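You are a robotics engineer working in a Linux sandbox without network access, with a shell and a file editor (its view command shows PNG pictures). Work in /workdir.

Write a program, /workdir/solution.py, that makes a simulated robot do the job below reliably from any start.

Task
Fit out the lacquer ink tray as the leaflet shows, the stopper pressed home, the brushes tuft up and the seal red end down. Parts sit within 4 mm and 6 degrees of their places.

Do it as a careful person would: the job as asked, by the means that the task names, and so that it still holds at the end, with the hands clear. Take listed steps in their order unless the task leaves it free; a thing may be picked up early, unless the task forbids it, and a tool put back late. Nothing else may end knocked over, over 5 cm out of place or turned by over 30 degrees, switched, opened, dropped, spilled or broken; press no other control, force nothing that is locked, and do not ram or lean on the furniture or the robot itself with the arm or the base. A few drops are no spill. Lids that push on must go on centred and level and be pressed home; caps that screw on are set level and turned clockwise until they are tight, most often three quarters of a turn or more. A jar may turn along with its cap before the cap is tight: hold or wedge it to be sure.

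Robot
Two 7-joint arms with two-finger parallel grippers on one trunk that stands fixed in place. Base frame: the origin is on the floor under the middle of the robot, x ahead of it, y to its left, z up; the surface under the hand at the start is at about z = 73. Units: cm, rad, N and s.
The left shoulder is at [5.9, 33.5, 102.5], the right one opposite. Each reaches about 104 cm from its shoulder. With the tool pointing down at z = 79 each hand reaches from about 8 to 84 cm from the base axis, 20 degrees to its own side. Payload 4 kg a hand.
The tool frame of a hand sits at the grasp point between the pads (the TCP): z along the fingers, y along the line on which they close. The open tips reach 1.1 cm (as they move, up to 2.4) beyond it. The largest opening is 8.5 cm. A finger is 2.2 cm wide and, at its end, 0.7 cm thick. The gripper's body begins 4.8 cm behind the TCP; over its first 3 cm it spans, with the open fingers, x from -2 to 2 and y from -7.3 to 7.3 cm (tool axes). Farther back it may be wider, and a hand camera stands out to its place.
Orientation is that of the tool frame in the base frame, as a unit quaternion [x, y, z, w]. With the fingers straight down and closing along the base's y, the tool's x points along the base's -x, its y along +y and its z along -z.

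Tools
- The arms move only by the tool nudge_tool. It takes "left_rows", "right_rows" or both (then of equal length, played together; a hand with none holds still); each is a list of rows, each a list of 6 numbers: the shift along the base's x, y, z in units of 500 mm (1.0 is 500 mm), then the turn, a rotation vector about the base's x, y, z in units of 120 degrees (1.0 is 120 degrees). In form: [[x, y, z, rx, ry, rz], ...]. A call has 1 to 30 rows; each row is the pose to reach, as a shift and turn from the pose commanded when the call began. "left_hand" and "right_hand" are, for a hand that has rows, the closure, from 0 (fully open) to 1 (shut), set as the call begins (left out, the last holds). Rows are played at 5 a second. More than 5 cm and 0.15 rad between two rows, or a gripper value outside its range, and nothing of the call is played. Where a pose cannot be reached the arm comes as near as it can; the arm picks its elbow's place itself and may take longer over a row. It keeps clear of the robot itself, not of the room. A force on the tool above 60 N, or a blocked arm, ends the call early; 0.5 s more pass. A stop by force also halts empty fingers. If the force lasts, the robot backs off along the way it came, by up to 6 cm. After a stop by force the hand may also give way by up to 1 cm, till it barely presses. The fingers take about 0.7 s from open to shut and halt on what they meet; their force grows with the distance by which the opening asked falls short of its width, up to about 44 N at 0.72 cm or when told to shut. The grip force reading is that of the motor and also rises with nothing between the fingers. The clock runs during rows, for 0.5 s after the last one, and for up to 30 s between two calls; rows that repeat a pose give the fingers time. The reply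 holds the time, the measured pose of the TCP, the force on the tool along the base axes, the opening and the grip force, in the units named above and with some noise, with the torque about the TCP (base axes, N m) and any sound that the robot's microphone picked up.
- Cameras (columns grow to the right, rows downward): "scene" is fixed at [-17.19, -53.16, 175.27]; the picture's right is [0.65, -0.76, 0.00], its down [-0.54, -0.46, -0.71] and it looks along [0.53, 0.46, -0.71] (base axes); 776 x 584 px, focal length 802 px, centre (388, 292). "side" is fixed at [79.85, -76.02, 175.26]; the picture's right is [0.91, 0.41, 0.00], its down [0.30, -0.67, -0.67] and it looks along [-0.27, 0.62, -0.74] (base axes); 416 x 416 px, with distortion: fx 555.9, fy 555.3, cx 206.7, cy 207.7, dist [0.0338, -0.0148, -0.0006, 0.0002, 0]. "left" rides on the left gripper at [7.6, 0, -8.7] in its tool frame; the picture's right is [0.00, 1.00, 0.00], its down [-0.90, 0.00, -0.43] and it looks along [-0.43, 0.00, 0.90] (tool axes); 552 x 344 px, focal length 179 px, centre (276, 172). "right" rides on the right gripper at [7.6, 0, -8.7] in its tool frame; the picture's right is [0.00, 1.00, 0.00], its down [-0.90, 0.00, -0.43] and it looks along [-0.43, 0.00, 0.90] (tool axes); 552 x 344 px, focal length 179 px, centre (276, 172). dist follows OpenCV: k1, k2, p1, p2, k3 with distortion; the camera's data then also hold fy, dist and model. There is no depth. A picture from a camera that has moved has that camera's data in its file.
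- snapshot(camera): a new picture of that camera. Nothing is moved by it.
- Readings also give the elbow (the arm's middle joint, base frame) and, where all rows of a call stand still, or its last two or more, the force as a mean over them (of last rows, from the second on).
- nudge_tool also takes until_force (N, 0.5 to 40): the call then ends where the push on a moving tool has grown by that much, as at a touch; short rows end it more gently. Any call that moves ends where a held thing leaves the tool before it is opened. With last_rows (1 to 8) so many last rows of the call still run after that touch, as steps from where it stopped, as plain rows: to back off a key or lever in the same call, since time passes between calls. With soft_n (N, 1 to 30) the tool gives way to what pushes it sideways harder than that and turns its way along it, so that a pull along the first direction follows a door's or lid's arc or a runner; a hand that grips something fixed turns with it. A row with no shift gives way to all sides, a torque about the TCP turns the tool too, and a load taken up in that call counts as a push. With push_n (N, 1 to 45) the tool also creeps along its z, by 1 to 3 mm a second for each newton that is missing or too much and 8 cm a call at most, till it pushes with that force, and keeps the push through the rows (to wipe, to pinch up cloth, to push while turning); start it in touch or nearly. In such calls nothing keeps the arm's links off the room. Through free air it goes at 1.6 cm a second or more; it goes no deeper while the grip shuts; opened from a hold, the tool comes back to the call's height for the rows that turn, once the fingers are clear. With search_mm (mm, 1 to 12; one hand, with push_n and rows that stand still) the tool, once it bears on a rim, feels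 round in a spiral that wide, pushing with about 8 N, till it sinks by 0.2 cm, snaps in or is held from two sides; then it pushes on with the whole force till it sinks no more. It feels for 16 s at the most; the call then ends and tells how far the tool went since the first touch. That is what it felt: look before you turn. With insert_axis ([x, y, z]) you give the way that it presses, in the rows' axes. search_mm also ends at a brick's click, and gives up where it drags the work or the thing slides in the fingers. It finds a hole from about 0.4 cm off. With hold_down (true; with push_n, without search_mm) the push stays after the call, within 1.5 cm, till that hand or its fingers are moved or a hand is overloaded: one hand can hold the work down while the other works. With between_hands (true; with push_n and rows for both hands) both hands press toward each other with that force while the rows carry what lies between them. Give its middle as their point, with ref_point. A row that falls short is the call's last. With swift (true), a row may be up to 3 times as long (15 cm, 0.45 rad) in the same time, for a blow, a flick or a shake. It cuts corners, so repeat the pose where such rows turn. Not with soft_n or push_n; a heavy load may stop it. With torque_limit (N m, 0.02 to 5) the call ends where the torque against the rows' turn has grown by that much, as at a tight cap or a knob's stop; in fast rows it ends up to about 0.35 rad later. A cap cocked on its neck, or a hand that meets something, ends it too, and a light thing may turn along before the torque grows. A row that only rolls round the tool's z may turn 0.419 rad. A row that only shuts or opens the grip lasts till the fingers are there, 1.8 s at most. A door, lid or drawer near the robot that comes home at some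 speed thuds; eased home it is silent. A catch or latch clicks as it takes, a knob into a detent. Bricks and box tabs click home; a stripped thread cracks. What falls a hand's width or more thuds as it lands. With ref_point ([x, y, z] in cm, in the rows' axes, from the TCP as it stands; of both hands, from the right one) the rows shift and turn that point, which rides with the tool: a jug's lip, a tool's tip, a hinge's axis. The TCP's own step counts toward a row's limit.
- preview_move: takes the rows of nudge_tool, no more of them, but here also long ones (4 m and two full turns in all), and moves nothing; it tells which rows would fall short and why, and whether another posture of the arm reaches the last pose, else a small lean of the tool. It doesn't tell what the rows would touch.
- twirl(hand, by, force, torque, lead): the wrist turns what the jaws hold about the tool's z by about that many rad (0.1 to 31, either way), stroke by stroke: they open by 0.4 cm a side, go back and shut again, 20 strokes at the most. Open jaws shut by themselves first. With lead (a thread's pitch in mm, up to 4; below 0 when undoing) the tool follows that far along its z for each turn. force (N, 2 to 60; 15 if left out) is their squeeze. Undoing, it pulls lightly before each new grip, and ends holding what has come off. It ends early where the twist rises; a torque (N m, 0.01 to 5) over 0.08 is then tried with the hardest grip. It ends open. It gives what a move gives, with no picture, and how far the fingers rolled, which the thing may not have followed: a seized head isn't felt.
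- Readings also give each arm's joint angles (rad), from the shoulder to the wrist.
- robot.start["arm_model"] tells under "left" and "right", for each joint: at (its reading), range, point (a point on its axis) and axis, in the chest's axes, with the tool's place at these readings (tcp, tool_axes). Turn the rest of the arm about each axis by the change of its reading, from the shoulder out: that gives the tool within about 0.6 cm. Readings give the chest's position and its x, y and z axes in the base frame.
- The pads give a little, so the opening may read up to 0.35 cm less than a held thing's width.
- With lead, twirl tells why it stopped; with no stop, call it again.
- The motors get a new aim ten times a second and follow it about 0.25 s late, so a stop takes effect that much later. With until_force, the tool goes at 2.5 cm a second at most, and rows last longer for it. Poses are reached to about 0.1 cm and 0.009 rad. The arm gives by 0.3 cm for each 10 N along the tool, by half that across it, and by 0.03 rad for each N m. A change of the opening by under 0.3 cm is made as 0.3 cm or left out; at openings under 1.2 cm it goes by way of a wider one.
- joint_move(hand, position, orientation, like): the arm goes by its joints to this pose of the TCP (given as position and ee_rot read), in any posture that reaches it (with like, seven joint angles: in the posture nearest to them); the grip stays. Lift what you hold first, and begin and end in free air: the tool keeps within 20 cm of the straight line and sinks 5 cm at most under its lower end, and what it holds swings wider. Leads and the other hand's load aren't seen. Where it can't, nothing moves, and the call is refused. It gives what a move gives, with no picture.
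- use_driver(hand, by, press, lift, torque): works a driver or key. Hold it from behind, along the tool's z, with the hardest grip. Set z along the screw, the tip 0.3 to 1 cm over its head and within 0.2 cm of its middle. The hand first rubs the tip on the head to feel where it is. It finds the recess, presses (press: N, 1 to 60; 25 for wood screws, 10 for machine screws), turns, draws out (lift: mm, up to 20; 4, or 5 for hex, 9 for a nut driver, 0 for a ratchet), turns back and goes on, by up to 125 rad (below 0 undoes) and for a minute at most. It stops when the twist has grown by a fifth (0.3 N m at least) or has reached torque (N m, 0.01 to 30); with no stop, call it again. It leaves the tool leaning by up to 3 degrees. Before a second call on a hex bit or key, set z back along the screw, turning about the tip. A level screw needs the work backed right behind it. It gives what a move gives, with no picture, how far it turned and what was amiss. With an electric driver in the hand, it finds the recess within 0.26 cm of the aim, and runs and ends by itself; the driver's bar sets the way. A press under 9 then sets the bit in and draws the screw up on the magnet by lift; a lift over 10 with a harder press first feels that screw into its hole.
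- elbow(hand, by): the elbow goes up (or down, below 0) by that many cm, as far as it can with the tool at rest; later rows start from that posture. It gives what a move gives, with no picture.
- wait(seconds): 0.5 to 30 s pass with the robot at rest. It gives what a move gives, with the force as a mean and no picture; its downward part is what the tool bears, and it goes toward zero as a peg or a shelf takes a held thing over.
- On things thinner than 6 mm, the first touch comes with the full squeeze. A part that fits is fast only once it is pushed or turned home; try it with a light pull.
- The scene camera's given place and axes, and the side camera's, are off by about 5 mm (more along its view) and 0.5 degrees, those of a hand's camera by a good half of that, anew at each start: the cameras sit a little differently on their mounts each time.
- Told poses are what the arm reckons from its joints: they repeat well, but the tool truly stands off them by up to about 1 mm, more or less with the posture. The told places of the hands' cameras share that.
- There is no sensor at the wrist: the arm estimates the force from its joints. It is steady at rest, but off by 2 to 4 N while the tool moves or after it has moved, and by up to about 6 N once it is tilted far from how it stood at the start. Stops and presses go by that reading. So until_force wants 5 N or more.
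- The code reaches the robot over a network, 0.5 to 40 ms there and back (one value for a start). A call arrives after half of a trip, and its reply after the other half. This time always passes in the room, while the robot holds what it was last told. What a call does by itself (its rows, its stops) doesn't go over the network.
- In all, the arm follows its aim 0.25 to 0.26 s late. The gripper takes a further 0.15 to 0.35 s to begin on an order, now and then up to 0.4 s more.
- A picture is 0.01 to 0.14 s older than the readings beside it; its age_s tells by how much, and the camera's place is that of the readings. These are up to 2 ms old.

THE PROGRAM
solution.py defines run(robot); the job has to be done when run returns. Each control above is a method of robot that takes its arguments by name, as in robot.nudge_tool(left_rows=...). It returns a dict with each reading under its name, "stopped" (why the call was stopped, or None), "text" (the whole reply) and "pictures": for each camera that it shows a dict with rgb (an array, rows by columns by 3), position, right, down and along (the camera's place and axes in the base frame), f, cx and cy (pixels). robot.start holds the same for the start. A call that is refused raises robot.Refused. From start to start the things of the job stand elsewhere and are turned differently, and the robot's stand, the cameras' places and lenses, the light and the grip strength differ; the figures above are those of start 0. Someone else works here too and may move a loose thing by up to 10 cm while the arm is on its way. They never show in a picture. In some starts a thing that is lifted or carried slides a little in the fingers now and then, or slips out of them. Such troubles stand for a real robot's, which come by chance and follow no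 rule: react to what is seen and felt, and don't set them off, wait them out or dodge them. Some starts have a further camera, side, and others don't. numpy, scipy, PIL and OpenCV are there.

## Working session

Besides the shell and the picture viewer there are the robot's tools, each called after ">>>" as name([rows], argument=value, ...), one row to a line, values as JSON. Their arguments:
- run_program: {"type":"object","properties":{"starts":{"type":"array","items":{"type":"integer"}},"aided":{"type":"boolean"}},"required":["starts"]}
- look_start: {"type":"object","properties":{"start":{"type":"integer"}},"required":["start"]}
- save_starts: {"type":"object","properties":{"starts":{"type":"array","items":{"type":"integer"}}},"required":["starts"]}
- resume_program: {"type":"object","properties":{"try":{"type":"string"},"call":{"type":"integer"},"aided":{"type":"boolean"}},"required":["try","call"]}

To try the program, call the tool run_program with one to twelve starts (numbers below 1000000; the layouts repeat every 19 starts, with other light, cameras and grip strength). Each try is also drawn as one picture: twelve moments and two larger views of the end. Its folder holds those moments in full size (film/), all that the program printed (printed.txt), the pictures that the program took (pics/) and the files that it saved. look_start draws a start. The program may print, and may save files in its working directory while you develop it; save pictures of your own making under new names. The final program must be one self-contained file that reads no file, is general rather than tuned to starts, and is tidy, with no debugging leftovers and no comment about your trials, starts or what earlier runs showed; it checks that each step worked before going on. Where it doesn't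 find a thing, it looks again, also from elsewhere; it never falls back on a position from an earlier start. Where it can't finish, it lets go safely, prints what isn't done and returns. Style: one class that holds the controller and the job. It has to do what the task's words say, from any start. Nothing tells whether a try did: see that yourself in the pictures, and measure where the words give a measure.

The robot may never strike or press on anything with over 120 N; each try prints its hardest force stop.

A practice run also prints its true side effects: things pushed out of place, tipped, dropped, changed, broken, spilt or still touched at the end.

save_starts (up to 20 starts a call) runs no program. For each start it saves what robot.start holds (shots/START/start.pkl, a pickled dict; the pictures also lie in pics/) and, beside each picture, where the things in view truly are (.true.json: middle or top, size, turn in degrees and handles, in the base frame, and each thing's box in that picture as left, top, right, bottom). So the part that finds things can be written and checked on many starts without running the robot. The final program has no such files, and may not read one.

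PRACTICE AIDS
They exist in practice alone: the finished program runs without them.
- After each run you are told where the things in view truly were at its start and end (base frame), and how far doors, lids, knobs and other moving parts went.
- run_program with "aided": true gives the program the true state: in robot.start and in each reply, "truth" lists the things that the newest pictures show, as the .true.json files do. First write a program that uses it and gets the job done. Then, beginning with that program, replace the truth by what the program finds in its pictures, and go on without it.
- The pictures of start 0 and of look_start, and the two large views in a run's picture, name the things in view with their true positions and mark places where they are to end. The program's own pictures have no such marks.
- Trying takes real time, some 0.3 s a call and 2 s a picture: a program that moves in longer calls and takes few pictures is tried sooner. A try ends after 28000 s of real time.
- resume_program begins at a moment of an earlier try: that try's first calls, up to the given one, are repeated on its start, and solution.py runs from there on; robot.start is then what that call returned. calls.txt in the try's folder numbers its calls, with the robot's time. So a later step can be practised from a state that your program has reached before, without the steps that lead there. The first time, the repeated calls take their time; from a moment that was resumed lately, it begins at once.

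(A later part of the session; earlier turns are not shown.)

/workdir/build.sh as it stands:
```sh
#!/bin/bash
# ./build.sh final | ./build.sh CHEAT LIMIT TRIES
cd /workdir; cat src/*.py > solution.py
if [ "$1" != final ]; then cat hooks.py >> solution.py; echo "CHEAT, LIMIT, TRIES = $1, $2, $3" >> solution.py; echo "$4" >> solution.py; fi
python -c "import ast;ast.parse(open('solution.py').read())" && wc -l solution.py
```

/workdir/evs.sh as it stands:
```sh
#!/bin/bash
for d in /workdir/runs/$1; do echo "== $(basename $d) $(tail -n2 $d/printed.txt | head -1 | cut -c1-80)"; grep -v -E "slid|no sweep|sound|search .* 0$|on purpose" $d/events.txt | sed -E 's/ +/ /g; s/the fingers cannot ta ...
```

>>> run_program(starts=[170,171,139,151,152,153,154,155], aided=true)

```text
start 170: the program ran to its end; ended at 479 s after 258 calls; force stops 0; side effects: none; picture: runs/039_start170/film.png
truly, at the start (base frame, cm): short divider middle [70.0, 2.0, 74.6], turned -90.0 degrees; long divider middle [74.0, 2.0, 74.6], turned -90.0 degrees; purple inkstone middle [45.6, 19.8, 75.1], turned 91.0 degrees; ink stick rest middle [50.2, 29.5, 75.1], turned -72.0 degrees; vermilion ink stick middle [66.8, 22.4, 75.0], turned 118.0 degrees; copper water dropper middle [67.0, 30.5, 75.6], turned -46.0 degrees; seal paste pot middle [53.1, -27.0, 75.1], turned 106.0 degrees; blue porcelain lid middle [62.2, -26.4, 75.2], turned 10.0 degrees; walnut brush stand middle [55.0, -13.0, 75.7], turned -90.0 degrees; bamboo writing brush middle [70.0, -15.0, 83.8], turned -90.0 degrees; black writing brush middle [70.0, -21.0, 83.0], turned -90.0 degrees; red writing brush middle [70.0, -27.0, 82.1], turned -90.0 degrees; green stone seal middle [45.2, -25.9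, 77.0], turned 1.0 degrees; brass stopper middle [44.2, 14.6, 74.6], turned -157.0 degrees; lacquer ink tray middle [56.0, 2.0, 74.9], turned -90.0 degrees; ink kit board middle [60.0, 2.0, 75.0], turned -90.0 degrees
truly, at the end (base frame, cm): short divider middle [58.6, 4.4, 75.2], turned 90.0 degrees; long divider middle [56.1, 4.4, 75.2], turned 0.0 degrees; purple inkstone middle [52.9, 1.1, 75.7], turned -90.0 degrees; ink stick rest middle [52.8, 7.6, 75.7], turned -90.0 degrees; vermilion ink stick middle [66.8, 22.4, 75.0], turned 118.0 degrees; copper water dropper middle [62.0, 1.0, 76.2], turned -89.0 degrees; seal paste pot middle [61.9, 7.5, 75.7], turned 121.0 degrees; blue porcelain lid middle [61.8, 7.4, 77.7], turned 40.0 degrees; walnut brush stand middle [55.0, -13.0, 75.7], turned -90.0 degrees; bamboo writing brush middle [70.0, -15.0, 83.8], turned -90.0 degrees; black writing brush middle [70.0, -21.0, 83.0], turned -90.0 degrees; red writing brush middle [70.0, -27.0, 82.1], turned -90.0 degrees; green stone seal middle [45.2, -25.9, 77.0], turned 1.0 degrees; brass stopper middle [62.0, 1.1, 78.4], turned 64.0 degrees; striped cloth middle [61.5, 51.3, 75.7], its own corners [[71.4, 56.1, 74.8], [74.6, 51.6, 74.4], [52.5, 39.5, 73.0], [51.9, 56.4, 73.0]], 29% lying open
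The ink tray is fitted out.
4 events, t 479.1 cpu 122 MB 285

start 171: the program ran to its end; ended at 526 s after 265 calls; force stops 0; side effects: none; picture: runs/039_start171/film.png
truly, at the start (base frame, cm): short divider middle [65.0, 7.0, 74.6], turned -90.0 degrees; long divider middle [69.0, 7.0, 74.6], turned -90.0 degrees; purple inkstone middle [42.8, 23.3, 75.1], turned 104.0 degrees; ink stick rest middle [54.9, 26.5, 75.1], turned -26.0 degrees; vermilion ink stick middle [68.5, 27.2, 74.6], turned -150.0 degrees; copper water dropper middle [60.9, 38.8, 75.6], turned 118.0 degrees; seal paste pot middle [47.0, -19.0, 75.1], turned 77.0 degrees; blue porcelain lid middle [71.9, -19.2, 74.9], turned -88.0 degrees; walnut brush stand middle [50.0, -8.0, 75.7], turned -90.0 degrees; bamboo writing brush middle [65.0, -10.0, 83.8], turned -90.0 degrees; black writing brush middle [65.0, -16.0, 83.0], turned -90.0 degrees; red writing brush middle [65.0, -22.0, 82.1], turned -90.0 degrees; green stone seal middle [57.2, -21.2, 77.0], turned -158.0 degrees; brass stopper middle [69.3, 38.1, 74.6], turned 3.0 degrees; lacquer ink tray middle [51.0, 7.0, 74.9], turned -90.0 degrees; ink kit board middle [55.0, 7.0, 75.0], turned -90.0 degrees
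truly, at the end (base frame, cm): short divider middle [53.5, 9.3, 75.2], turned -90.0 degrees; long divider middle [51.0, 9.3, 75.2], turned 0.0 degrees; purple inkstone middle [47.9, 6.0, 75.7], turned -90.0 degrees; ink stick rest middle [47.7, 12.5, 75.7], turned -90.0 degrees; vermilion ink stick middle [68.5, 27.2, 74.6], turned -150.0 degrees; copper water dropper middle [56.8, 6.0, 76.2], turned -90.0 degrees; seal paste pot middle [56.7, 12.6, 75.7], turned 92.0 degrees; blue porcelain lid middle [56.6, 12.6, 77.7], turned -43.0 degrees; walnut brush stand middle [50.0, -8.0, 75.7], turned -90.0 degrees; bamboo writing brush middle [65.0, -10.0, 83.8], turned -90.0 degrees; black writing brush middle [65.0, -16.0, 83.0], turned -90.0 degrees; red writing brush middle [65.0, -22.0, 82.1], turned -90.0 degrees; green stone seal middle [57.2, -21.2, 77.0], turned -158.0 degrees; brass stopper middle [56.8, 6.1, 78.4], turned -105.0 degrees; striped cloth middle [56.5, 56.3, 75.7], its own corners [[66.4, 61.1, 74.8], [69.6, 56.6, 74.4], [47.5, 44.5, 73.0], [46.9, 61.4, 73.0]], 29% lying open
The ink tray is fitted out.
13 events, t 525.6 cpu 145 MB 290

start 139: the program ran to its end; ended at 602 s after 311 calls; force stops 0; side effects: none; picture: runs/039_start139/film.png
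truly, at the start (base frame, cm): short divider middle [65.0, 2.0, 74.6], turned -90.0 degrees; long divider middle [69.0, 2.0, 74.6], turned -90.0 degrees; purple inkstone middle [47.5, 18.5, 75.1], turned -90.0 degrees; ink stick rest middle [45.6, 32.7, 75.1], turned 23.0 degrees; vermilion ink stick middle [60.5, 15.3, 75.0], turned -69.0 degrees; copper water dropper middle [58.3, 33.6, 75.6], turned -124.0 degrees; seal paste pot middle [40.6, -24.7, 75.1], turned 81.0 degrees; blue porcelain lid middle [51.5, -28.8, 75.2], turned -99.0 degrees; walnut brush stand middle [52.0, -12.1, 75.7], turned -100.0 degrees; bamboo writing brush middle [65.0, -15.0, 83.8], turned -90.0 degrees; black writing brush middle [65.0, -21.0, 83.0], turned -90.0 degrees; red writing brush middle [65.0, -27.0, 82.1], turned -90.0 degrees; green stone seal middle [71.6, -32.2, 76.1], turned 136.0 degrees; brass stopper middle [62.5, 22.8, 74.6], turned -34.0 degrees; lacquer ink tray middle [51.0, 2.0, 74.9], turned -90.0 degrees; ink kit board middle [55.0, 2.0, 75.0], turned -90.0 degrees
truly, at the end (base frame, cm): short divider middle [53.6, 4.3, 75.2], turned -90.0 degrees; long divider middle [51.1, 4.3, 75.2], turned 0.0 degrees; purple inkstone middle [47.8, 1.2, 75.7], turned -90.0 degrees; ink stick rest middle [47.8, 7.6, 75.7], turned -90.0 degrees; vermilion ink stick middle [60.4, 15.3, 75.0], turned -69.0 degrees; copper water dropper middle [56.7, 1.1, 76.2], turned -90.0 degrees; seal paste pot middle [56.8, 7.5, 75.7], turned 36.0 degrees; blue porcelain lid middle [56.8, 7.5, 77.7], turned -70.0 degrees; walnut brush stand middle [52.0, -12.1, 75.7], turned -100.0 degrees; bamboo writing brush middle [65.0, -15.0, 83.8], turned -90.0 degrees; black writing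 brush middle [65.0, -21.0, 83.0], turned -90.0 degrees; red writing brush middle [65.0, -27.0, 82.1], turned -90.0 degrees; green stone seal middle [71.6, -32.2, 76.1], turned 136.0 degrees; brass stopper middle [56.7, 1.2, 78.4], turned -94.0 degrees; striped cloth middle [56.5, 51.3, 75.7], its own corners [[66.4, 56.1, 74.8], [69.6, 51.6, 74.4], [47.5, 39.5, 73.0], [46.9, 56.4, 73.0]], 29% lying open
The ink tray is fitted out.
10 events, t 602.5 cpu 158 MB 299

start 151: the program ran to its end; ended at 452 s after 242 calls; force stops 0; side effects: none; picture: runs/039_start151/film.png
truly, at the start (base frame, cm): short divider middle [70.0, 2.0, 74.6], turned -90.0 degrees; long divider middle [74.0, 2.0, 74.6], turned -90.0 degrees; purple inkstone middle [45.6, 19.8, 75.1], turned 91.0 degrees; ink stick rest middle [50.2, 29.5, 75.1], turned -72.0 degrees; vermilion ink stick middle [66.8, 22.4, 75.0], turned 118.0 degrees; copper water dropper middle [67.0, 30.5, 75.6], turned -46.0 degrees; seal paste pot middle [53.1, -27.0, 75.1], turned 106.0 degrees; blue porcelain lid middle [62.2, -26.4, 75.2], turned 10.0 degrees; walnut brush stand middle [55.0, -13.0, 75.7], turned -90.0 degrees; bamboo writing brush middle [70.0, -15.0, 83.8], turned -90.0 degrees; black writing brush middle [70.0, -21.0, 83.0], turned -90.0 degrees; red writing brush middle [70.0, -27.0, 82.1], turned -90.0 degrees; green stone seal middle [45.2, -25.9, 77.0], turned 1.0 degrees; brass stopper middle [44.2, 14.6, 74.6], turned -157.0 degrees; lacquer ink tray middle [56.0, 2.0, 74.9], turned -90.0 degrees; ink kit board middle [60.0, 2.0, 75.0], turned -90.0 degrees
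truly, at the end (base frame, cm): short divider middle [58.6, 4.4, 75.2], turned -90.0 degrees; long divider middle [56.1, 4.4, 75.2], turned 0.0 degrees; purple inkstone middle [52.9, 1.1, 75.7], turned -90.0 degrees; ink stick rest middle [52.8, 7.6, 75.7], turned -90.0 degrees; vermilion ink stick middle [66.8, 22.4, 75.0], turned 118.0 degrees; copper water dropper middle [61.7, 1.1, 76.2], turned -89.0 degrees; seal paste pot middle [61.7, 7.5, 75.7], turned 166.0 degrees; blue porcelain lid middle [61.7, 7.4, 77.7], turned 26.0 degrees; walnut brush stand middle [55.0, -13.0, 75.7], turned -90.0 degrees; bamboo writing brush middle [70.0, -15.0, 83.8], turned -90.0 degrees; black writing brush middle [70.0, -21.0, 83.0], turned -90.0 degrees; red writing brush middle [70.0, -27.0, 82.1], turned -90.0 degrees; green stone seal middle [45.2, -25.9, 77.0], turned 1.0 degrees; brass stopper middle [61.7, 1.2, 78.4], turned 52.0 degrees; striped cloth middle [61.5, 51.3, 75.7], its own corners [[71.4, 56.1, 74.8], [74.6, 51.6, 74.4], [52.5, 39.5, 73.0], [51.9, 56.4, 73.0]], 29% lying open
The ink tray is fitted out.
2 events, t 452.0 cpu 119 MB 287

start 152: the program ran to its end; ended at 492 s after 269 calls; force stops 0; side effects: none; picture: runs/039_start152/film.png
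truly, at the start (base frame, cm): short divider middle [65.0, 7.0, 74.6], turned -90.0 degrees; long divider middle [69.0, 7.0, 74.6], turned -90.0 degrees; purple inkstone middle [42.8, 23.3, 75.1], turned 104.0 degrees; ink stick rest middle [54.9, 26.5, 75.1], turned -26.0 degrees; vermilion ink stick middle [68.5, 27.2, 74.6], turned -150.0 degrees; copper water dropper middle [60.9, 38.8, 75.6], turned 118.0 degrees; seal paste pot middle [47.0, -19.0, 75.1], turned 77.0 degrees; blue porcelain lid middle [71.9, -19.2, 74.9], turned -88.0 degrees; walnut brush stand middle [50.0, -8.0, 75.7], turned -90.0 degrees; bamboo writing brush middle [65.0, -10.0, 83.8], turned -90.0 degrees; black writing brush middle [65.0, -16.0, 83.0], turned -90.0 degrees; red writing brush middle [65.0, -22.0, 82.1], turned -90.0 degrees; green stone seal middle [57.2, -21.2, 77.0], turned -158.0 degrees; brass stopper middle [69.3, 38.1, 74.6], turned 3.0 degrees; lacquer ink tray middle [51.0, 7.0, 74.9], turned -90.0 degrees; ink kit board middle [55.0, 7.0, 75.0], turned -90.0 degrees
truly, at the end (base frame, cm): short divider middle [53.5, 9.4, 75.2], turned -90.0 degrees; long divider middle [51.0, 9.4, 75.2], turned 0.0 degrees; purple inkstone middle [47.8, 6.2, 75.7], turned -90.0 degrees; ink stick rest middle [47.8, 12.5, 75.7], turned -90.0 degrees; vermilion ink stick middle [68.5, 27.2, 74.6], turned -150.0 degrees; copper water dropper middle [56.7, 6.2, 76.2], turned -90.0 degrees; seal paste pot middle [56.5, 12.6, 75.7], turned 91.0 degrees; blue porcelain lid middle [56.5, 12.6, 77.7], turned -42.0 degrees; walnut brush stand middle [50.0, -8.0, 75.7], turned -90.0 degrees; bamboo writing brush middle [65.0, -10.0, 83.8], turned -90.0 degrees; black writing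 brush middle [65.0, -16.0, 83.0], turned -90.0 degrees; red writing brush middle [65.0, -22.0, 82.1], turned -90.0 degrees; green stone seal middle [57.2, -21.2, 77.0], turned -158.0 degrees; brass stopper middle [56.7, 6.3, 78.4], turned 87.0 degrees; striped cloth middle [56.5, 56.3, 75.7], its own corners [[66.4, 61.1, 74.8], [69.6, 56.6, 74.4], [47.5, 44.5, 73.0], [46.9, 61.4, 73.0]], 29% lying open
The ink tray is fitted out.
8 events, t 491.5 cpu 140 MB 292

start 153: the program ran to its end; ended at 394 s after 225 calls; force stops 0; side effects: none; picture: runs/039_start153/film.png
truly, at the start (base frame, cm): short divider middle [60.0, 2.0, 74.6], turned -90.0 degrees; long divider middle [64.0, 2.0, 74.6], turned -90.0 degrees; purple inkstone middle [42.5, 18.5, 75.1], turned -90.0 degrees; ink stick rest middle [38.4, 31.5, 75.1], turned 82.0 degrees; vermilion ink stick middle [64.6, 18.1, 74.6], turned -7.0 degrees; copper water dropper middle [57.0, 32.4, 75.6], turned 42.0 degrees; seal paste pot middle [34.9, -21.8, 75.1], turned 76.0 degrees; blue porcelain lid middle [46.3, -23.5, 75.2], turned 115.0 degrees; walnut brush stand middle [45.0, -13.0, 75.7], turned -90.0 degrees; bamboo writing brush middle [60.0, -15.0, 83.8], turned -90.0 degrees; black writing brush middle [60.0, -21.0, 83.0], turned -90.0 degrees; red writing brush middle [60.0, -27.0, 82.1], turned -90.0 degrees; green stone seal middle [60.4, -30.7, 77.0], turned 11.0 degrees; brass stopper middle [50.9, 23.8, 74.6], turned 105.0 degrees; lacquer ink tray middle [46.0, 2.0, 74.9], turned -90.0 degrees; ink kit board middle [50.0, 2.0, 75.0], turned -90.0 degrees
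truly, at the end (base frame, cm): short divider middle [48.5, 4.4, 75.2], turned -90.0 degrees; long divider middle [46.0, 4.5, 75.2], turned 0.0 degrees; purple inkstone middle [42.8, 1.2, 75.7], turned -90.0 degrees; ink stick rest middle [42.8, 7.6, 75.7], turned 90.0 degrees; vermilion ink stick middle [64.6, 18.1, 74.6], turned -7.0 degrees; copper water dropper middle [51.7, 1.2, 76.2], turned -89.0 degrees; seal paste pot middle [51.7, 7.7, 75.7], turned 120.0 degrees; blue porcelain lid middle [51.7, 7.6, 77.7], turned 130.0 degrees; walnut brush stand middle [45.0, -13.0, 75.7], turned -90.0 degrees; bamboo writing brush middle [60.0, -15.0, 83.8], turned -90.0 degrees; black writing brush middle [60.0, -21.0, 83.0], turned -90.0 degrees; red writing brush middle [60.0, -27.0, 82.1], turned -90.0 degrees; green stone seal middle [60.4, -30.7, 77.0], turned 11.0 degrees; brass stopper middle [51.7, 1.3, 78.4], turned -126.0 degrees; striped cloth middle [51.5, 51.3, 75.7], its own corners [[61.4, 56.1, 74.8], [64.6, 51.6, 74.4], [42.5, 39.5, 73.0], [41.9, 56.4, 73.0]], 29% lying open
The ink tray is fitted out.
2 events, t 393.9 cpu 113 MB 286

start 154: the program ran to its end; ended at 440 s after 241 calls; force stops 0; side effects: none; picture: runs/039_start154/film.png
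truly, at the start (base frame, cm): short divider middle [60.0, 2.0, 74.6], turned -90.0 degrees; long divider middle [57.9, 5.9, 74.6], turned -92.0 degrees; purple inkstone middle [45.9, 16.9, 75.1], turned -73.0 degrees; ink stick rest middle [41.3, 31.7, 75.1], turned 22.0 degrees; vermilion ink stick middle [61.0, 22.1, 75.0], turned 163.0 degrees; copper water dropper middle [51.5, 30.4, 75.6], turned -176.0 degrees; seal paste pot middle [46.7, -19.6, 75.1], turned -6.0 degrees; blue porcelain lid middle [40.7, -29.1, 75.2], turned -32.0 degrees; walnut brush stand middle [45.0, -13.0, 75.7], turned -90.0 degrees; bamboo writing brush middle [60.0, -15.0, 83.8], turned -90.0 degrees; black writing brush middle [60.0, -21.0, 83.0], turned -90.0 degrees; red writing brush middle [60.0, -27.0, 82.1], turned -90.0 degrees; green stone seal middle [65.6, -11.7, 77.0], turned -179.0 degrees; brass stopper middle [62.7, 32.6, 74.6], turned 105.0 degrees; lacquer ink tray middle [46.0, 2.0, 74.9], turned -90.0 degrees; ink kit board middle [50.0, 2.0, 75.0], turned -90.0 degrees
truly, at the end (base frame, cm): short divider middle [48.5, 4.4, 75.2], turned -90.0 degrees; long divider middle [46.0, 4.4, 75.2], turned 0.0 degrees; purple inkstone middle [42.7, 1.2, 75.7], turned -90.0 degrees; ink stick rest middle [42.8, 7.6, 75.7], turned -90.0 degrees; vermilion ink stick middle [61.0, 22.1, 75.0], turned 163.0 degrees; copper water dropper middle [51.7, 1.1, 76.2], turned -91.0 degrees; seal paste pot middle [51.8, 7.7, 75.7], turned -22.0 degrees; blue porcelain lid middle [51.7, 7.6, 77.7], turned -17.0 degrees; walnut brush stand middle [45.0, -13.0, 75.7], turned -90.0 degrees; bamboo writing brush middle [60.0, -15.0, 83.8], turned -90.0 degrees; black writing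 brush middle [60.0, -21.0, 83.0], turned -90.0 degrees; red writing brush middle [60.0, -27.0, 82.1], turned -90.0 degrees; green stone seal middle [65.6, -11.7, 77.0], turned -179.0 degrees; brass stopper middle [51.7, 1.2, 78.4], turned -107.0 degrees; striped cloth middle [51.5, 51.3, 75.7], its own corners [[61.4, 56.1, 74.8], [64.6, 51.6, 74.4], [42.5, 39.5, 73.0], [41.9, 56.4, 73.0]], 29% lying open
The ink tray is fitted out.
3 events, t 439.9 cpu 130 MB 295

start 155: the program ran to its end; ended at 449 s after 271 calls; force stops 0; side effects: none; picture: runs/039_start155/film.png
truly, at the start (base frame, cm): short divider middle [58.2, -6.6, 74.6], turned -81.0 degrees; long divider middle [64.0, -13.0, 74.6], turned -90.0 degrees; purple inkstone middle [42.5, 3.5, 75.1], turned -90.0 degrees; ink stick rest middle [45.4, 12.4, 75.1], turned -74.0 degrees; vermilion ink stick middle [55.0, 16.1, 74.6], turned -11.0 degrees; copper water dropper middle [67.6, 13.9, 75.3], turned 46.0 degrees; seal paste pot middle [67.1, -41.9, 74.9], turned 147.0 degrees; blue porcelain lid middle [37.0, -47.0, 74.9], turned -8.0 degrees; walnut brush stand middle [46.8, -40.9, 75.7], turned -178.0 degrees; bamboo writing brush middle [60.0, -30.0, 83.8], turned -90.0 degrees; black writing brush middle [60.0, -36.0, 83.0], turned -90.0 degrees; red writing brush middle [60.0, -42.0, 82.1], turned -90.0 degrees; green stone seal middle [55.7, -25.6, 77.0], turned -89.0 degrees; brass stopper middle [54.5, 8.2, 74.6], turned 50.0 degrees; ink kit board middle [50.0, -13.0, 75.0], turned -90.0 degrees; lacquer ink tray middle [46.0, -13.0, 74.9], turned -90.0 degrees
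truly, at the end (base frame, cm): short divider middle [48.5, -10.6, 75.2], turned -90.0 degrees; long divider middle [46.0, -10.6, 75.2], turned 0.0 degrees; purple inkstone middle [42.8, -13.9, 75.7], turned -90.0 degrees; ink stick rest middle [42.8, -7.4, 75.7], turned -91.0 degrees; vermilion ink stick middle [55.0, 16.1, 74.6], turned -11.0 degrees; copper water dropper middle [51.8, -13.9, 76.2], turned -91.0 degrees; seal paste pot middle [51.8, -7.4, 75.7], turned -131.0 degrees; blue porcelain lid middle [51.7, -7.4, 77.7], turned 81.0 degrees; walnut brush stand middle [46.8, -40.9, 75.7], turned -178.0 degrees; bamboo writing brush middle [60.0, -30.0, 83.8], turned -90.0 degrees; black writing brush middle [60.0, -36.0, 83.0], turned -90.0 degrees; red writing brush middle [60.0, -42.0, 82.1], turned -90.0 degrees; green stone seal middle [55.7, -25.6, 77.0], turned -89.0 degrees; brass stopper middle [51.8, -13.8, 78.4], turned 99.0 degrees; striped cloth middle [51.5, 36.3, 75.7], its own corners [[61.4, 41.1, 74.8], [64.6, 36.6, 74.4], [42.5, 24.5, 73.0], [41.9, 41.4, 73.0]], 29% lying open; cloth box middle [45.0, 71.5, 75.5], turned -90.0 degrees
The ink tray is fitted out.
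7 events, t 449.4 cpu 124 MB 295
```

```bash
cd /workdir; ./evs.sh '039*'
```

```text
== 039_start139 The ink tray is fitted out.
90 FAIL short SLIP|121 pass short|468 set down stopper|473 FAIL stopper SLIP|519 set down stopper|569 probes stopper 2
== 039_start151 The ink tray is fitted out.
232 FAIL rest SLIP
== 039_start152 The ink tray is fitted out.
285 FAIL dropper SLIP|398 set down stopper|400 FAIL stopper SLIP|431 set down stopper
== 039_start153 The ink tray is fitted out.

== 039_start154 The ink tray is fitted out.
88 FAIL short the fingers did not close on it|365 set down stopper
== 039_start155 The ink tray is fitted out.
127 FAIL long SLIP|187 probes long 4|382 set down stopper|426 probes stopper 2
== 039_start170 The ink tray is fitted out.
93 FAIL short SLIP|136 pass short|235 probes long 2
== 039_start171 The ink tray is fitted out.
279 FAIL dropper SLIP|305 twin wrong dropper False 110|316 twin wrong dropper False 18|326 twin wrong dropper True 108|333 twin wrong dropper False 114|338 twin wrong dropper False 110|346 FAIL dropper the fingers did not close on it|463 set down stopper
```

```bash
cd /workdir; awk 'length>120' src/*.py; ./build.sh final; cp solution.py final_040.py; grep -n -E "open\(|pickle|truth|print\(" solution.py; cat t_end.py | head -50
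```

```text
2135 solution.py
2127:            print(f"Stopped ({error}).")
2131:        print("Not done: " + ", ".join(undone) if undone else "The ink tray is fitted out.")
from replay import *
import sys
EXP={'short divider':('tray',2.5,2.4),'long divider':('tray',0,2.4),'inkstone':('tray',-3.25,-.8),'rest':('tray',-3.25,5.6),'ink stick':('tray',-3.25,5.6),'pot':('tray',5.75,5.6),'lid':('tray',5.75,5.6),'dropper':('tray',5.75,-.8),'stopper':('tray',5.75,-.8),'stand':('tray',0,-6.5),'bamboo brush':('tray',6.3,-6.5),'black brush':('tray',2.1,-6.5),'red brush':('tray',-2.1,-6.5),'seal':('tray',-6.3,-6.5)}
for d in sorted(glob.glob('/workdir/runs/'+sys.argv[1]+'/states.pkl')):
    S=pickle.load(open(d,'rb')); T=S[-1]['truth']
    if not T: continue
    t=T['tray']; a=np.radians(t['yaw']+90); R=np.array([[np.cos(a),-np.sin(a)],[np.sin(a),np.cos(a)]])
    out=[]
    for n,(h,x,y) in EXP.items():
        o=R.T@(np.array(T[n]['centre'][:2])-t['centre'][:2])-(x,y)
        if np.hypot(*o)>0.2 or T[n]['tilt']>1: out.append('%s %.2f,%.2f t%d'%(n.split()[0],*o,T[n]['tilt']))
    print(d.split('/')[-2],' | '.join(out))
```

>>> run_program(starts=[172,173,174,175,176,177,178])

```text
start 172: the program ran to its end; ended at 773 s after 441 calls; force stops 0; side effects: none; picture: runs/040_start172/film.png
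truly, at the start (base frame, cm): short divider middle [60.0, 2.0, 74.6], turned -90.0 degrees; long divider middle [64.0, 2.0, 74.6], turned -90.0 degrees; purple inkstone middle [42.5, 18.5, 75.1], turned -90.0 degrees; ink stick rest middle [38.4, 31.5, 75.1], turned 82.0 degrees; vermilion ink stick middle [64.6, 18.1, 74.6], turned -7.0 degrees; copper water dropper middle [57.0, 32.4, 75.6], turned 42.0 degrees; seal paste pot middle [34.9, -21.8, 75.1], turned 76.0 degrees; blue porcelain lid middle [46.3, -23.5, 75.2], turned 115.0 degrees; walnut brush stand middle [45.0, -13.0, 75.7], turned -90.0 degrees; bamboo writing brush middle [60.0, -15.0, 83.8], turned -90.0 degrees; black writing brush middle [60.0, -21.0, 83.0], turned -90.0 degrees; red writing brush middle [60.0, -27.0, 82.1], turned -90.0 degrees; green stone seal middle [60.4, -30.7, 77.0], turned 11.0 degrees; brass stopper middle [50.9, 23.8, 74.6], turned 105.0 degrees; lacquer ink tray middle [46.0, 2.0, 74.9], turned -90.0 degrees; ink kit board middle [50.0, 2.0, 75.0], turned -90.0 degrees
truly, at the end (base frame, cm): short divider middle [48.5, 4.5, 75.2], turned -90.0 degrees; long divider middle [46.0, 4.4, 75.2], turned 0.0 degrees; purple inkstone middle [42.8, 1.2, 75.7], turned -89.0 degrees; ink stick rest middle [42.8, 7.7, 75.7], turned 90.0 degrees; vermilion ink stick middle [42.7, 7.7, 77.1], turned -90.0 degrees; copper water dropper middle [51.7, 1.2, 76.2], turned -90.0 degrees; seal paste pot middle [51.8, 7.6, 75.7], turned 76.0 degrees; blue porcelain lid middle [51.8, 7.6, 77.7], turned 131.0 degrees; walnut brush stand middle [46.0, -4.4, 76.3], turned -90.0 degrees; bamboo writing brush middle [52.3, -4.4, 84.9], turned -75.0 degrees; black writing brush middle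 [48.1, -4.3, 84.1], turned -45.0 degrees; red writing brush middle [43.9, -4.4, 83.2], turned 75.0 degrees; green stone seal middle [39.7, -4.5, 78.5], turned 1.0 degrees; brass stopper middle [51.7, 1.3, 78.4], turned -128.0 degrees; striped cloth middle [51.5, 51.3, 75.7], its own corners [[61.4, 56.1, 74.8], [64.6, 51.6, 74.4], [42.5, 39.5, 73.0], [41.9, 56.4, 73.0]], 29% lying open
The ink tray is fitted out.

start 173: the program ran to its end; ended at 769 s after 430 calls; force stops 0; side effects: none; picture: runs/040_start173/film.png
truly, at the start (base frame, cm): short divider middle [60.0, 2.0, 74.6], turned -90.0 degrees; long divider middle [57.9, 5.9, 74.6], turned -92.0 degrees; purple inkstone middle [45.9, 16.9, 75.1], turned -73.0 degrees; ink stick rest middle [41.3, 31.7, 75.1], turned 22.0 degrees; vermilion ink stick middle [61.0, 22.1, 75.0], turned 163.0 degrees; copper water dropper middle [51.5, 30.4, 75.6], turned -176.0 degrees; seal paste pot middle [46.7, -19.6, 75.1], turned -6.0 degrees; blue porcelain lid middle [40.7, -29.1, 75.2], turned -32.0 degrees; walnut brush stand middle [45.0, -13.0, 75.7], turned -90.0 degrees; bamboo writing brush middle [60.0, -15.0, 83.8], turned -90.0 degrees; black writing brush middle [60.0, -21.0, 83.0], turned -90.0 degrees; red writing brush middle [60.0, -27.0, 82.1], turned -90.0 degrees; green stone seal middle [65.6, -11.7, 77.0], turned -179.0 degrees; brass stopper middle [62.7, 32.6, 74.6], turned 105.0 degrees; lacquer ink tray middle [46.0, 2.0, 74.9], turned -90.0 degrees; ink kit board middle [50.0, 2.0, 75.0], turned -90.0 degrees
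truly, at the end (base frame, cm): short divider middle [48.6, 4.4, 75.2], turned -90.0 degrees; long divider middle [46.1, 4.4, 75.2], turned 0.0 degrees; purple inkstone middle [42.8, 1.3, 75.7], turned -89.0 degrees; ink stick rest middle [42.8, 7.5, 75.7], turned -90.0 degrees; vermilion ink stick middle [42.9, 7.5, 77.1], turned -90.0 degrees; copper water dropper middle [51.7, 1.2, 76.2], turned -91.0 degrees; seal paste pot middle [51.8, 7.6, 75.7], turned -21.0 degrees; blue porcelain lid middle [51.8, 7.6, 77.7], turned -31.0 degrees; walnut brush stand middle [46.1, -4.4, 76.3], turned -90.0 degrees; bamboo writing brush middle [52.4, -4.4, 84.9], turned -75.0 degrees; black writing brush middle [48.1, -4.4, 84.1], turned -45.0 degrees; red writing brush middle [44.0, -4.4, 83.2], turned 90.0 degrees; green stone seal middle [39.7, -4.5, 78.5], turned 180.0 degrees; brass stopper middle [51.7, 1.3, 78.4], turned -113.0 degrees; striped cloth middle [51.5, 51.3, 75.7], its own corners [[61.4, 56.1, 74.8], [64.6, 51.6, 74.4], [42.5, 39.5, 73.0], [41.9, 56.4, 73.0]], 29% lying open
The ink tray is fitted out.

start 174: the program ran to its end; ended at 858 s after 544 calls; force stops 0; side effects: none; picture: runs/040_start174/film.png
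truly, at the start (base frame, cm): short divider middle [58.2, -6.6, 74.6], turned -81.0 degrees; long divider middle [64.0, -13.0, 74.6], turned -90.0 degrees; purple inkstone middle [42.5, 3.5, 75.1], turned -90.0 degrees; ink stick rest middle [45.4, 12.4, 75.1], turned -74.0 degrees; vermilion ink stick middle [55.0, 16.1, 74.6], turned -11.0 degrees; copper water dropper middle [67.6, 13.9, 75.3], turned 46.0 degrees; seal paste pot middle [67.1, -41.9, 74.9], turned 147.0 degrees; blue porcelain lid middle [37.0, -47.0, 74.9], turned -8.0 degrees; walnut brush stand middle [46.8, -40.9, 75.7], turned -178.0 degrees; bamboo writing brush middle [60.0, -30.0, 83.8], turned -90.0 degrees; black writing brush middle [60.0, -36.0, 83.0], turned -90.0 degrees; red writing brush middle [60.0, -42.0, 82.1], turned -90.0 degrees; green stone seal middle [55.7, -25.6, 77.0], turned -89.0 degrees; brass stopper middle [54.5, 8.2, 74.6], turned 50.0 degrees; lacquer ink tray middle [46.0, -13.0, 74.9], turned -90.0 degrees; ink kit board middle [50.0, -13.0, 75.0], turned -90.0 degrees
truly, at the end (base frame, cm): short divider middle [48.6, -10.5, 75.2], turned -90.0 degrees; long divider middle [46.1, -10.5, 75.2], turned 0.0 degrees; purple inkstone middle [42.8, -13.7, 75.7], turned -90.0 degrees; ink stick rest middle [42.8, -7.4, 75.7], turned -90.0 degrees; vermilion ink stick middle [42.8, -7.3, 77.1], turned -90.0 degrees; copper water dropper middle [51.9, -13.9, 76.2], turned -88.0 degrees; seal paste pot middle [51.9, -7.3, 75.7], turned -158.0 degrees; blue porcelain lid middle [51.9, -7.4, 77.7], turned 96.0 degrees; walnut brush stand middle [46.0, -19.4, 76.3], turned -90.0 degrees; bamboo writing brush middle [52.3, -19.3, 84.9], turned -90.0 degrees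; black writing brush middle [48.1, -19.3, 84.1], turned -60.0 degrees; red writing brush middle [43.9, -19.4, 83.2], turned 91.0 degrees; green stone seal middle [39.6, -19.4, 78.5], turned -89.0 degrees; brass stopper middle [51.9, -13.7, 78.4], turned 96.0 degrees; striped cloth middle [51.5, 36.3, 75.7], its own corners [[61.4, 41.1, 74.8], [64.6, 36.6, 74.4], [42.5, 24.5, 73.0], [41.9, 41.4, 73.0]], 29% lying open; cloth box middle [45.0, 71.5, 75.5], turned -90.0 degrees
The ink tray is fitted out.

start 175: the program ran to its end; ended at 802 s after 495 calls; force stops 0; side effects: none; picture: runs/040_start175/film.png
truly, at the start (base frame, cm): short divider middle [55.0, -8.0, 74.6], turned -90.0 degrees; long divider middle [60.3, -15.7, 74.6], turned 93.0 degrees; purple inkstone middle [37.5, 8.5, 75.1], turned -90.0 degrees; ink stick rest middle [35.0, 19.6, 75.1], turned -32.0 degrees; vermilion ink stick middle [54.0, 12.1, 74.9], turned -71.0 degrees; copper water dropper middle [50.4, 21.7, 75.6], turned -13.0 degrees; seal paste pot middle [47.6, -39.7, 75.1], turned 82.0 degrees; blue porcelain lid middle [37.9, -40.5, 75.2], turned -95.0 degrees; walnut brush stand middle [40.0, -23.0, 75.7], turned -90.0 degrees; bamboo writing brush middle [55.0, -25.0, 83.8], turned -90.0 degrees; black writing brush middle [55.0, -31.0, 83.0], turned -90.0 degrees; red writing brush middle [55.0, -37.0, 82.1], turned -90.0 degrees; green stone seal middle [32.6, -29.0, 77.0], turned -131.0 degrees; brass stopper middle [50.1, 4.4, 74.6], turned 145.0 degrees; lacquer ink tray middle [41.0, -8.0, 74.9], turned -90.0 degrees; ink kit board middle [45.0, -8.0, 75.0], turned -90.0 degrees
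truly, at the end (base frame, cm): short divider middle [43.5, -5.6, 75.2], turned -90.0 degrees; long divider middle [41.0, -5.6, 75.2], turned 0.0 degrees; purple inkstone middle [37.8, -8.8, 75.7], turned -90.0 degrees; ink stick rest middle [37.7, -2.3, 75.7], turned -90.0 degrees; vermilion ink stick middle [37.6, -2.4, 77.1], turned -90.0 degrees; copper water dropper middle [46.5, -9.0, 76.2], turned -89.0 degrees; seal paste pot middle [46.7, -2.4, 75.7], turned 126.0 degrees; blue porcelain lid middle [46.7, -2.4, 77.7], turned -66.0 degrees; walnut brush stand middle [41.0, -14.5, 76.3], turned -90.0 degrees; bamboo writing brush middle [47.2, -14.4, 84.9], turned -75.0 degrees; black writing brush middle [43.0, -14.5, 84.1], turned -30.0 degrees; red writing brush middle [38.9, -14.6, 83.2], turned 44.0 degrees; green stone seal middle [34.7, -14.5, 78.5], turned 0.0 degrees; brass stopper middle [46.5, -8.9, 78.4], turned -78.0 degrees; striped cloth middle [46.5, 41.3, 75.7], its own corners [[56.4, 46.1, 74.8], [59.6, 41.6, 74.4], [37.5, 29.5, 73.0], [36.9, 46.4, 73.0]], 29% lying open; cloth box middle [40.0, 76.5, 75.5], turned -90.0 degrees
The ink tray is fitted out.

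start 176: the program ran to its end; ended at 734 s after 424 calls; force stops 0; side effects: none; picture: runs/040_start176/film.png
truly, at the start (base frame, cm): short divider middle [77.4, 25.6, 74.4], turned -1.0 degrees; long divider middle [74.0, 2.0, 74.6], turned -90.0 degrees; purple inkstone middle [55.9, 19.9, 75.1], turned -75.0 degrees; ink stick rest middle [47.3, 31.5, 75.1], turned -137.0 degrees; vermilion ink stick middle [57.6, 32.6, 74.6], turned 160.0 degrees; copper water dropper middle [65.8, 29.4, 75.6], turned 71.0 degrees; seal paste pot middle [58.8, -31.6, 75.0], turned 147.0 degrees; blue porcelain lid middle [61.2, -18.0, 75.2], turned -138.0 degrees; walnut brush stand middle [56.5, -10.7, 75.7], turned -90.0 degrees; bamboo writing brush middle [70.0, -15.0, 83.8], turned -90.0 degrees; black writing brush middle [70.0, -21.0, 83.0], turned -90.0 degrees; red writing brush middle [70.0, -27.0, 82.1], turned -90.0 degrees; green stone seal middle [73.8, -29.5, 77.0], turned 112.0 degrees; brass stopper middle [69.7, 1.9, 74.6], turned -47.0 degrees; lacquer ink tray middle [56.0, 2.0, 74.9], turned -90.0 degrees; ink kit board middle [60.0, 2.0, 75.0], turned -90.0 degrees
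truly, at the end (base frame, cm): short divider middle [58.5, 4.4, 75.2], turned -90.0 degrees; long divider middle [56.1, 4.4, 75.2], turned 0.0 degrees; purple inkstone middle [52.9, 1.1, 75.7], turned -90.0 degrees; ink stick rest middle [52.8, 7.6, 75.7], turned 90.0 degrees; vermilion ink stick middle [52.9, 7.5, 77.1], turned -90.0 degrees; copper water dropper middle [61.8, 1.0, 76.2], turned -89.0 degrees; seal paste pot middle [61.7, 7.6, 75.7], turned -172.0 degrees; blue porcelain lid middle [61.6, 7.6, 77.7], turned -123.0 degrees; walnut brush stand middle [55.9, -4.5, 76.3], turned -90.0 degrees; bamboo writing brush middle [62.3, -4.6, 84.9], turned -90.0 degrees; black writing brush middle [58.0, -4.6, 84.1], turned -60.0 degrees; red writing brush middle [53.8, -4.5, 83.2], turned 105.0 degrees; green stone seal middle [49.5, -4.5, 78.5], turned 180.0 degrees; brass stopper middle [61.8, 1.1, 78.4], turned 111.0 degrees; striped cloth middle [61.5, 51.3, 75.7], its own corners [[71.4, 56.1, 74.8], [74.6, 51.6, 74.4], [52.5, 39.5, 73.0], [51.9, 56.4, 73.0]], 29% lying open
The ink tray is fitted out.

start 177: the program ran to its end; ended at 721 s after 419 calls; force stops 0; side effects: none; picture: runs/040_start177/film.png
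truly, at the start (base frame, cm): short divider middle [65.0, 2.0, 74.6], turned -90.0 degrees; long divider middle [69.0, 2.0, 74.6], turned -90.0 degrees; purple inkstone middle [47.5, 18.5, 75.1], turned -90.0 degrees; ink stick rest middle [45.6, 32.7, 75.1], turned 23.0 degrees; vermilion ink stick middle [60.5, 15.3, 75.0], turned -69.0 degrees; copper water dropper middle [58.3, 33.6, 75.6], turned -124.0 degrees; seal paste pot middle [40.6, -24.7, 75.1], turned 81.0 degrees; blue porcelain lid middle [51.5, -28.8, 75.2], turned -99.0 degrees; walnut brush stand middle [52.0, -12.1, 75.7], turned -100.0 degrees; bamboo writing brush middle [65.0, -15.0, 83.8], turned -90.0 degrees; black writing brush middle [65.0, -21.0, 83.0], turned -90.0 degrees; red writing brush middle [65.0, -27.0, 82.1], turned -90.0 degrees; green stone seal middle [71.6, -32.2, 76.1], turned 136.0 degrees; brass stopper middle [62.5, 22.8, 74.6], turned -34.0 degrees; lacquer ink tray middle [51.0, 2.0, 74.9], turned -90.0 degrees; ink kit board middle [55.0, 2.0, 75.0], turned -90.0 degrees
truly, at the end (base frame, cm): short divider middle [53.5, 4.4, 75.2], turned -90.0 degrees; long divider middle [51.0, 4.4, 75.2], turned 0.0 degrees; purple inkstone middle [47.9, 1.3, 75.7], turned -89.0 degrees; ink stick rest middle [47.8, 7.6, 75.7], turned -90.0 degrees; vermilion ink stick middle [47.7, 7.6, 77.1], turned -91.0 degrees; copper water dropper middle [56.8, 1.1, 76.2], turned -89.0 degrees; seal paste pot middle [56.9, 7.6, 75.7], turned 40.0 degrees; blue porcelain lid middle [56.9, 7.5, 77.7], turned -70.0 degrees; walnut brush stand middle [51.1, -4.5, 76.3], turned -89.0 degrees; bamboo writing brush middle [57.4, -4.5, 84.9], turned -105.0 degrees; black writing brush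 middle [53.1, -4.5, 84.1], turned -59.0 degrees; red writing brush middle [49.0, -4.6, 83.2], turned 91.0 degrees; green stone seal middle [44.7, -4.6, 78.5], turned -179.0 degrees; brass stopper middle [56.8, 1.2, 78.4], turned -109.0 degrees; striped cloth middle [56.5, 51.3, 75.7], its own corners [[66.4, 56.1, 74.8], [69.6, 51.6, 74.4], [47.5, 39.5, 73.0], [46.9, 56.4, 73.0]], 29% lying open
The ink tray is fitted out.

start 178: the program ran to its end; ended at 819 s after 453 calls; force stops 0; side effects: none; picture: runs/040_start178/film.png
truly, at the start (base frame, cm): short divider middle [66.5, -29.4, 74.6], turned -4.0 degrees; long divider middle [79.0, -8.0, 74.6], turned -90.0 degrees; purple inkstone middle [52.8, 9.5, 75.1], turned -75.0 degrees; ink stick rest middle [51.0, 21.5, 75.1], turned 39.0 degrees; vermilion ink stick middle [73.7, 8.2, 75.2], turned -23.0 degrees; copper water dropper middle [65.1, 6.3, 75.6], turned 156.0 degrees; seal paste pot middle [68.1, -39.9, 75.1], turned 107.0 degrees; blue porcelain lid middle [50.6, -40.2, 75.2], turned 140.0 degrees; walnut brush stand middle [60.0, -23.0, 75.7], turned -90.0 degrees; bamboo writing brush middle [75.0, -25.0, 83.8], turned -90.0 degrees; black writing brush middle [75.0, -31.0, 83.0], turned -90.0 degrees; red writing brush middle [75.0, -37.0, 82.1], turned -90.0 degrees; green stone seal middle [56.7, -34.1, 77.0], turned 12.0 degrees; brass stopper middle [62.8, 15.8, 74.6], turned -62.0 degrees; lacquer ink tray middle [61.0, -8.0, 74.9], turned -90.0 degrees; ink kit board middle [65.0, -8.0, 75.0], turned -90.0 degrees
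truly, at the end (base frame, cm): short divider middle [63.5, -5.6, 75.2], turned -90.0 degrees; long divider middle [61.1, -5.6, 75.2], turned 0.0 degrees; purple inkstone middle [57.9, -8.8, 75.7], turned -90.0 degrees; ink stick rest middle [57.8, -2.4, 75.7], turned 90.0 degrees; vermilion ink stick middle [57.7, -2.4, 77.1], turned -91.0 degrees; copper water dropper middle [66.7, -8.9, 76.2], turned -90.0 degrees; seal paste pot middle [66.7, -2.4, 75.7], turned 152.0 degrees; blue porcelain lid middle [66.7, -2.4, 77.7], turned 169.0 degrees; walnut brush stand middle [61.0, -14.4, 76.3], turned -90.0 degrees; bamboo writing brush middle [67.4, -14.4, 84.9], turned -76.0 degrees; black writing brush middle [63.1, -14.4, 84.1], turned -76.0 degrees; red writing brush middle [58.9, -14.4, 83.2], turned -91.0 degrees; green stone seal middle [54.7, -14.4, 78.5], turned -180.0 degrees; brass stopper middle [66.7, -8.8, 78.4], turned 64.0 degrees; striped cloth middle [66.5, 41.3, 75.7], its own corners [[76.4, 46.1, 74.8], [79.6, 41.6, 74.4], [57.5, 29.5, 73.0], [56.9, 46.4, 73.0]], 29% lying open; cloth box middle [60.0, 76.5, 75.5], turned -90.0 degrees
The ink tray is fitted out.
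```

```bash
cd /workdir; cat ends.py | head -30; ls runs/040_start172; cat runs/040_start172/printed.txt | cut -c1-300; head -5 runs/040_start172/calls.txt | cut -c1-200
```

```text
# reads the true ends from states.pkl (aided) and prints what is off
exec(open('/workdir/t_end.py').read())
calls.txt
film
film.png
pics
printed.txt
solution.py
The ink tray is fitted out.
1 0.2 s snapshot
2 0.3 s snapshot
3 5.6 s nudge_tool
4 7.7 s nudge_tool
5 7.8 s snapshot
```

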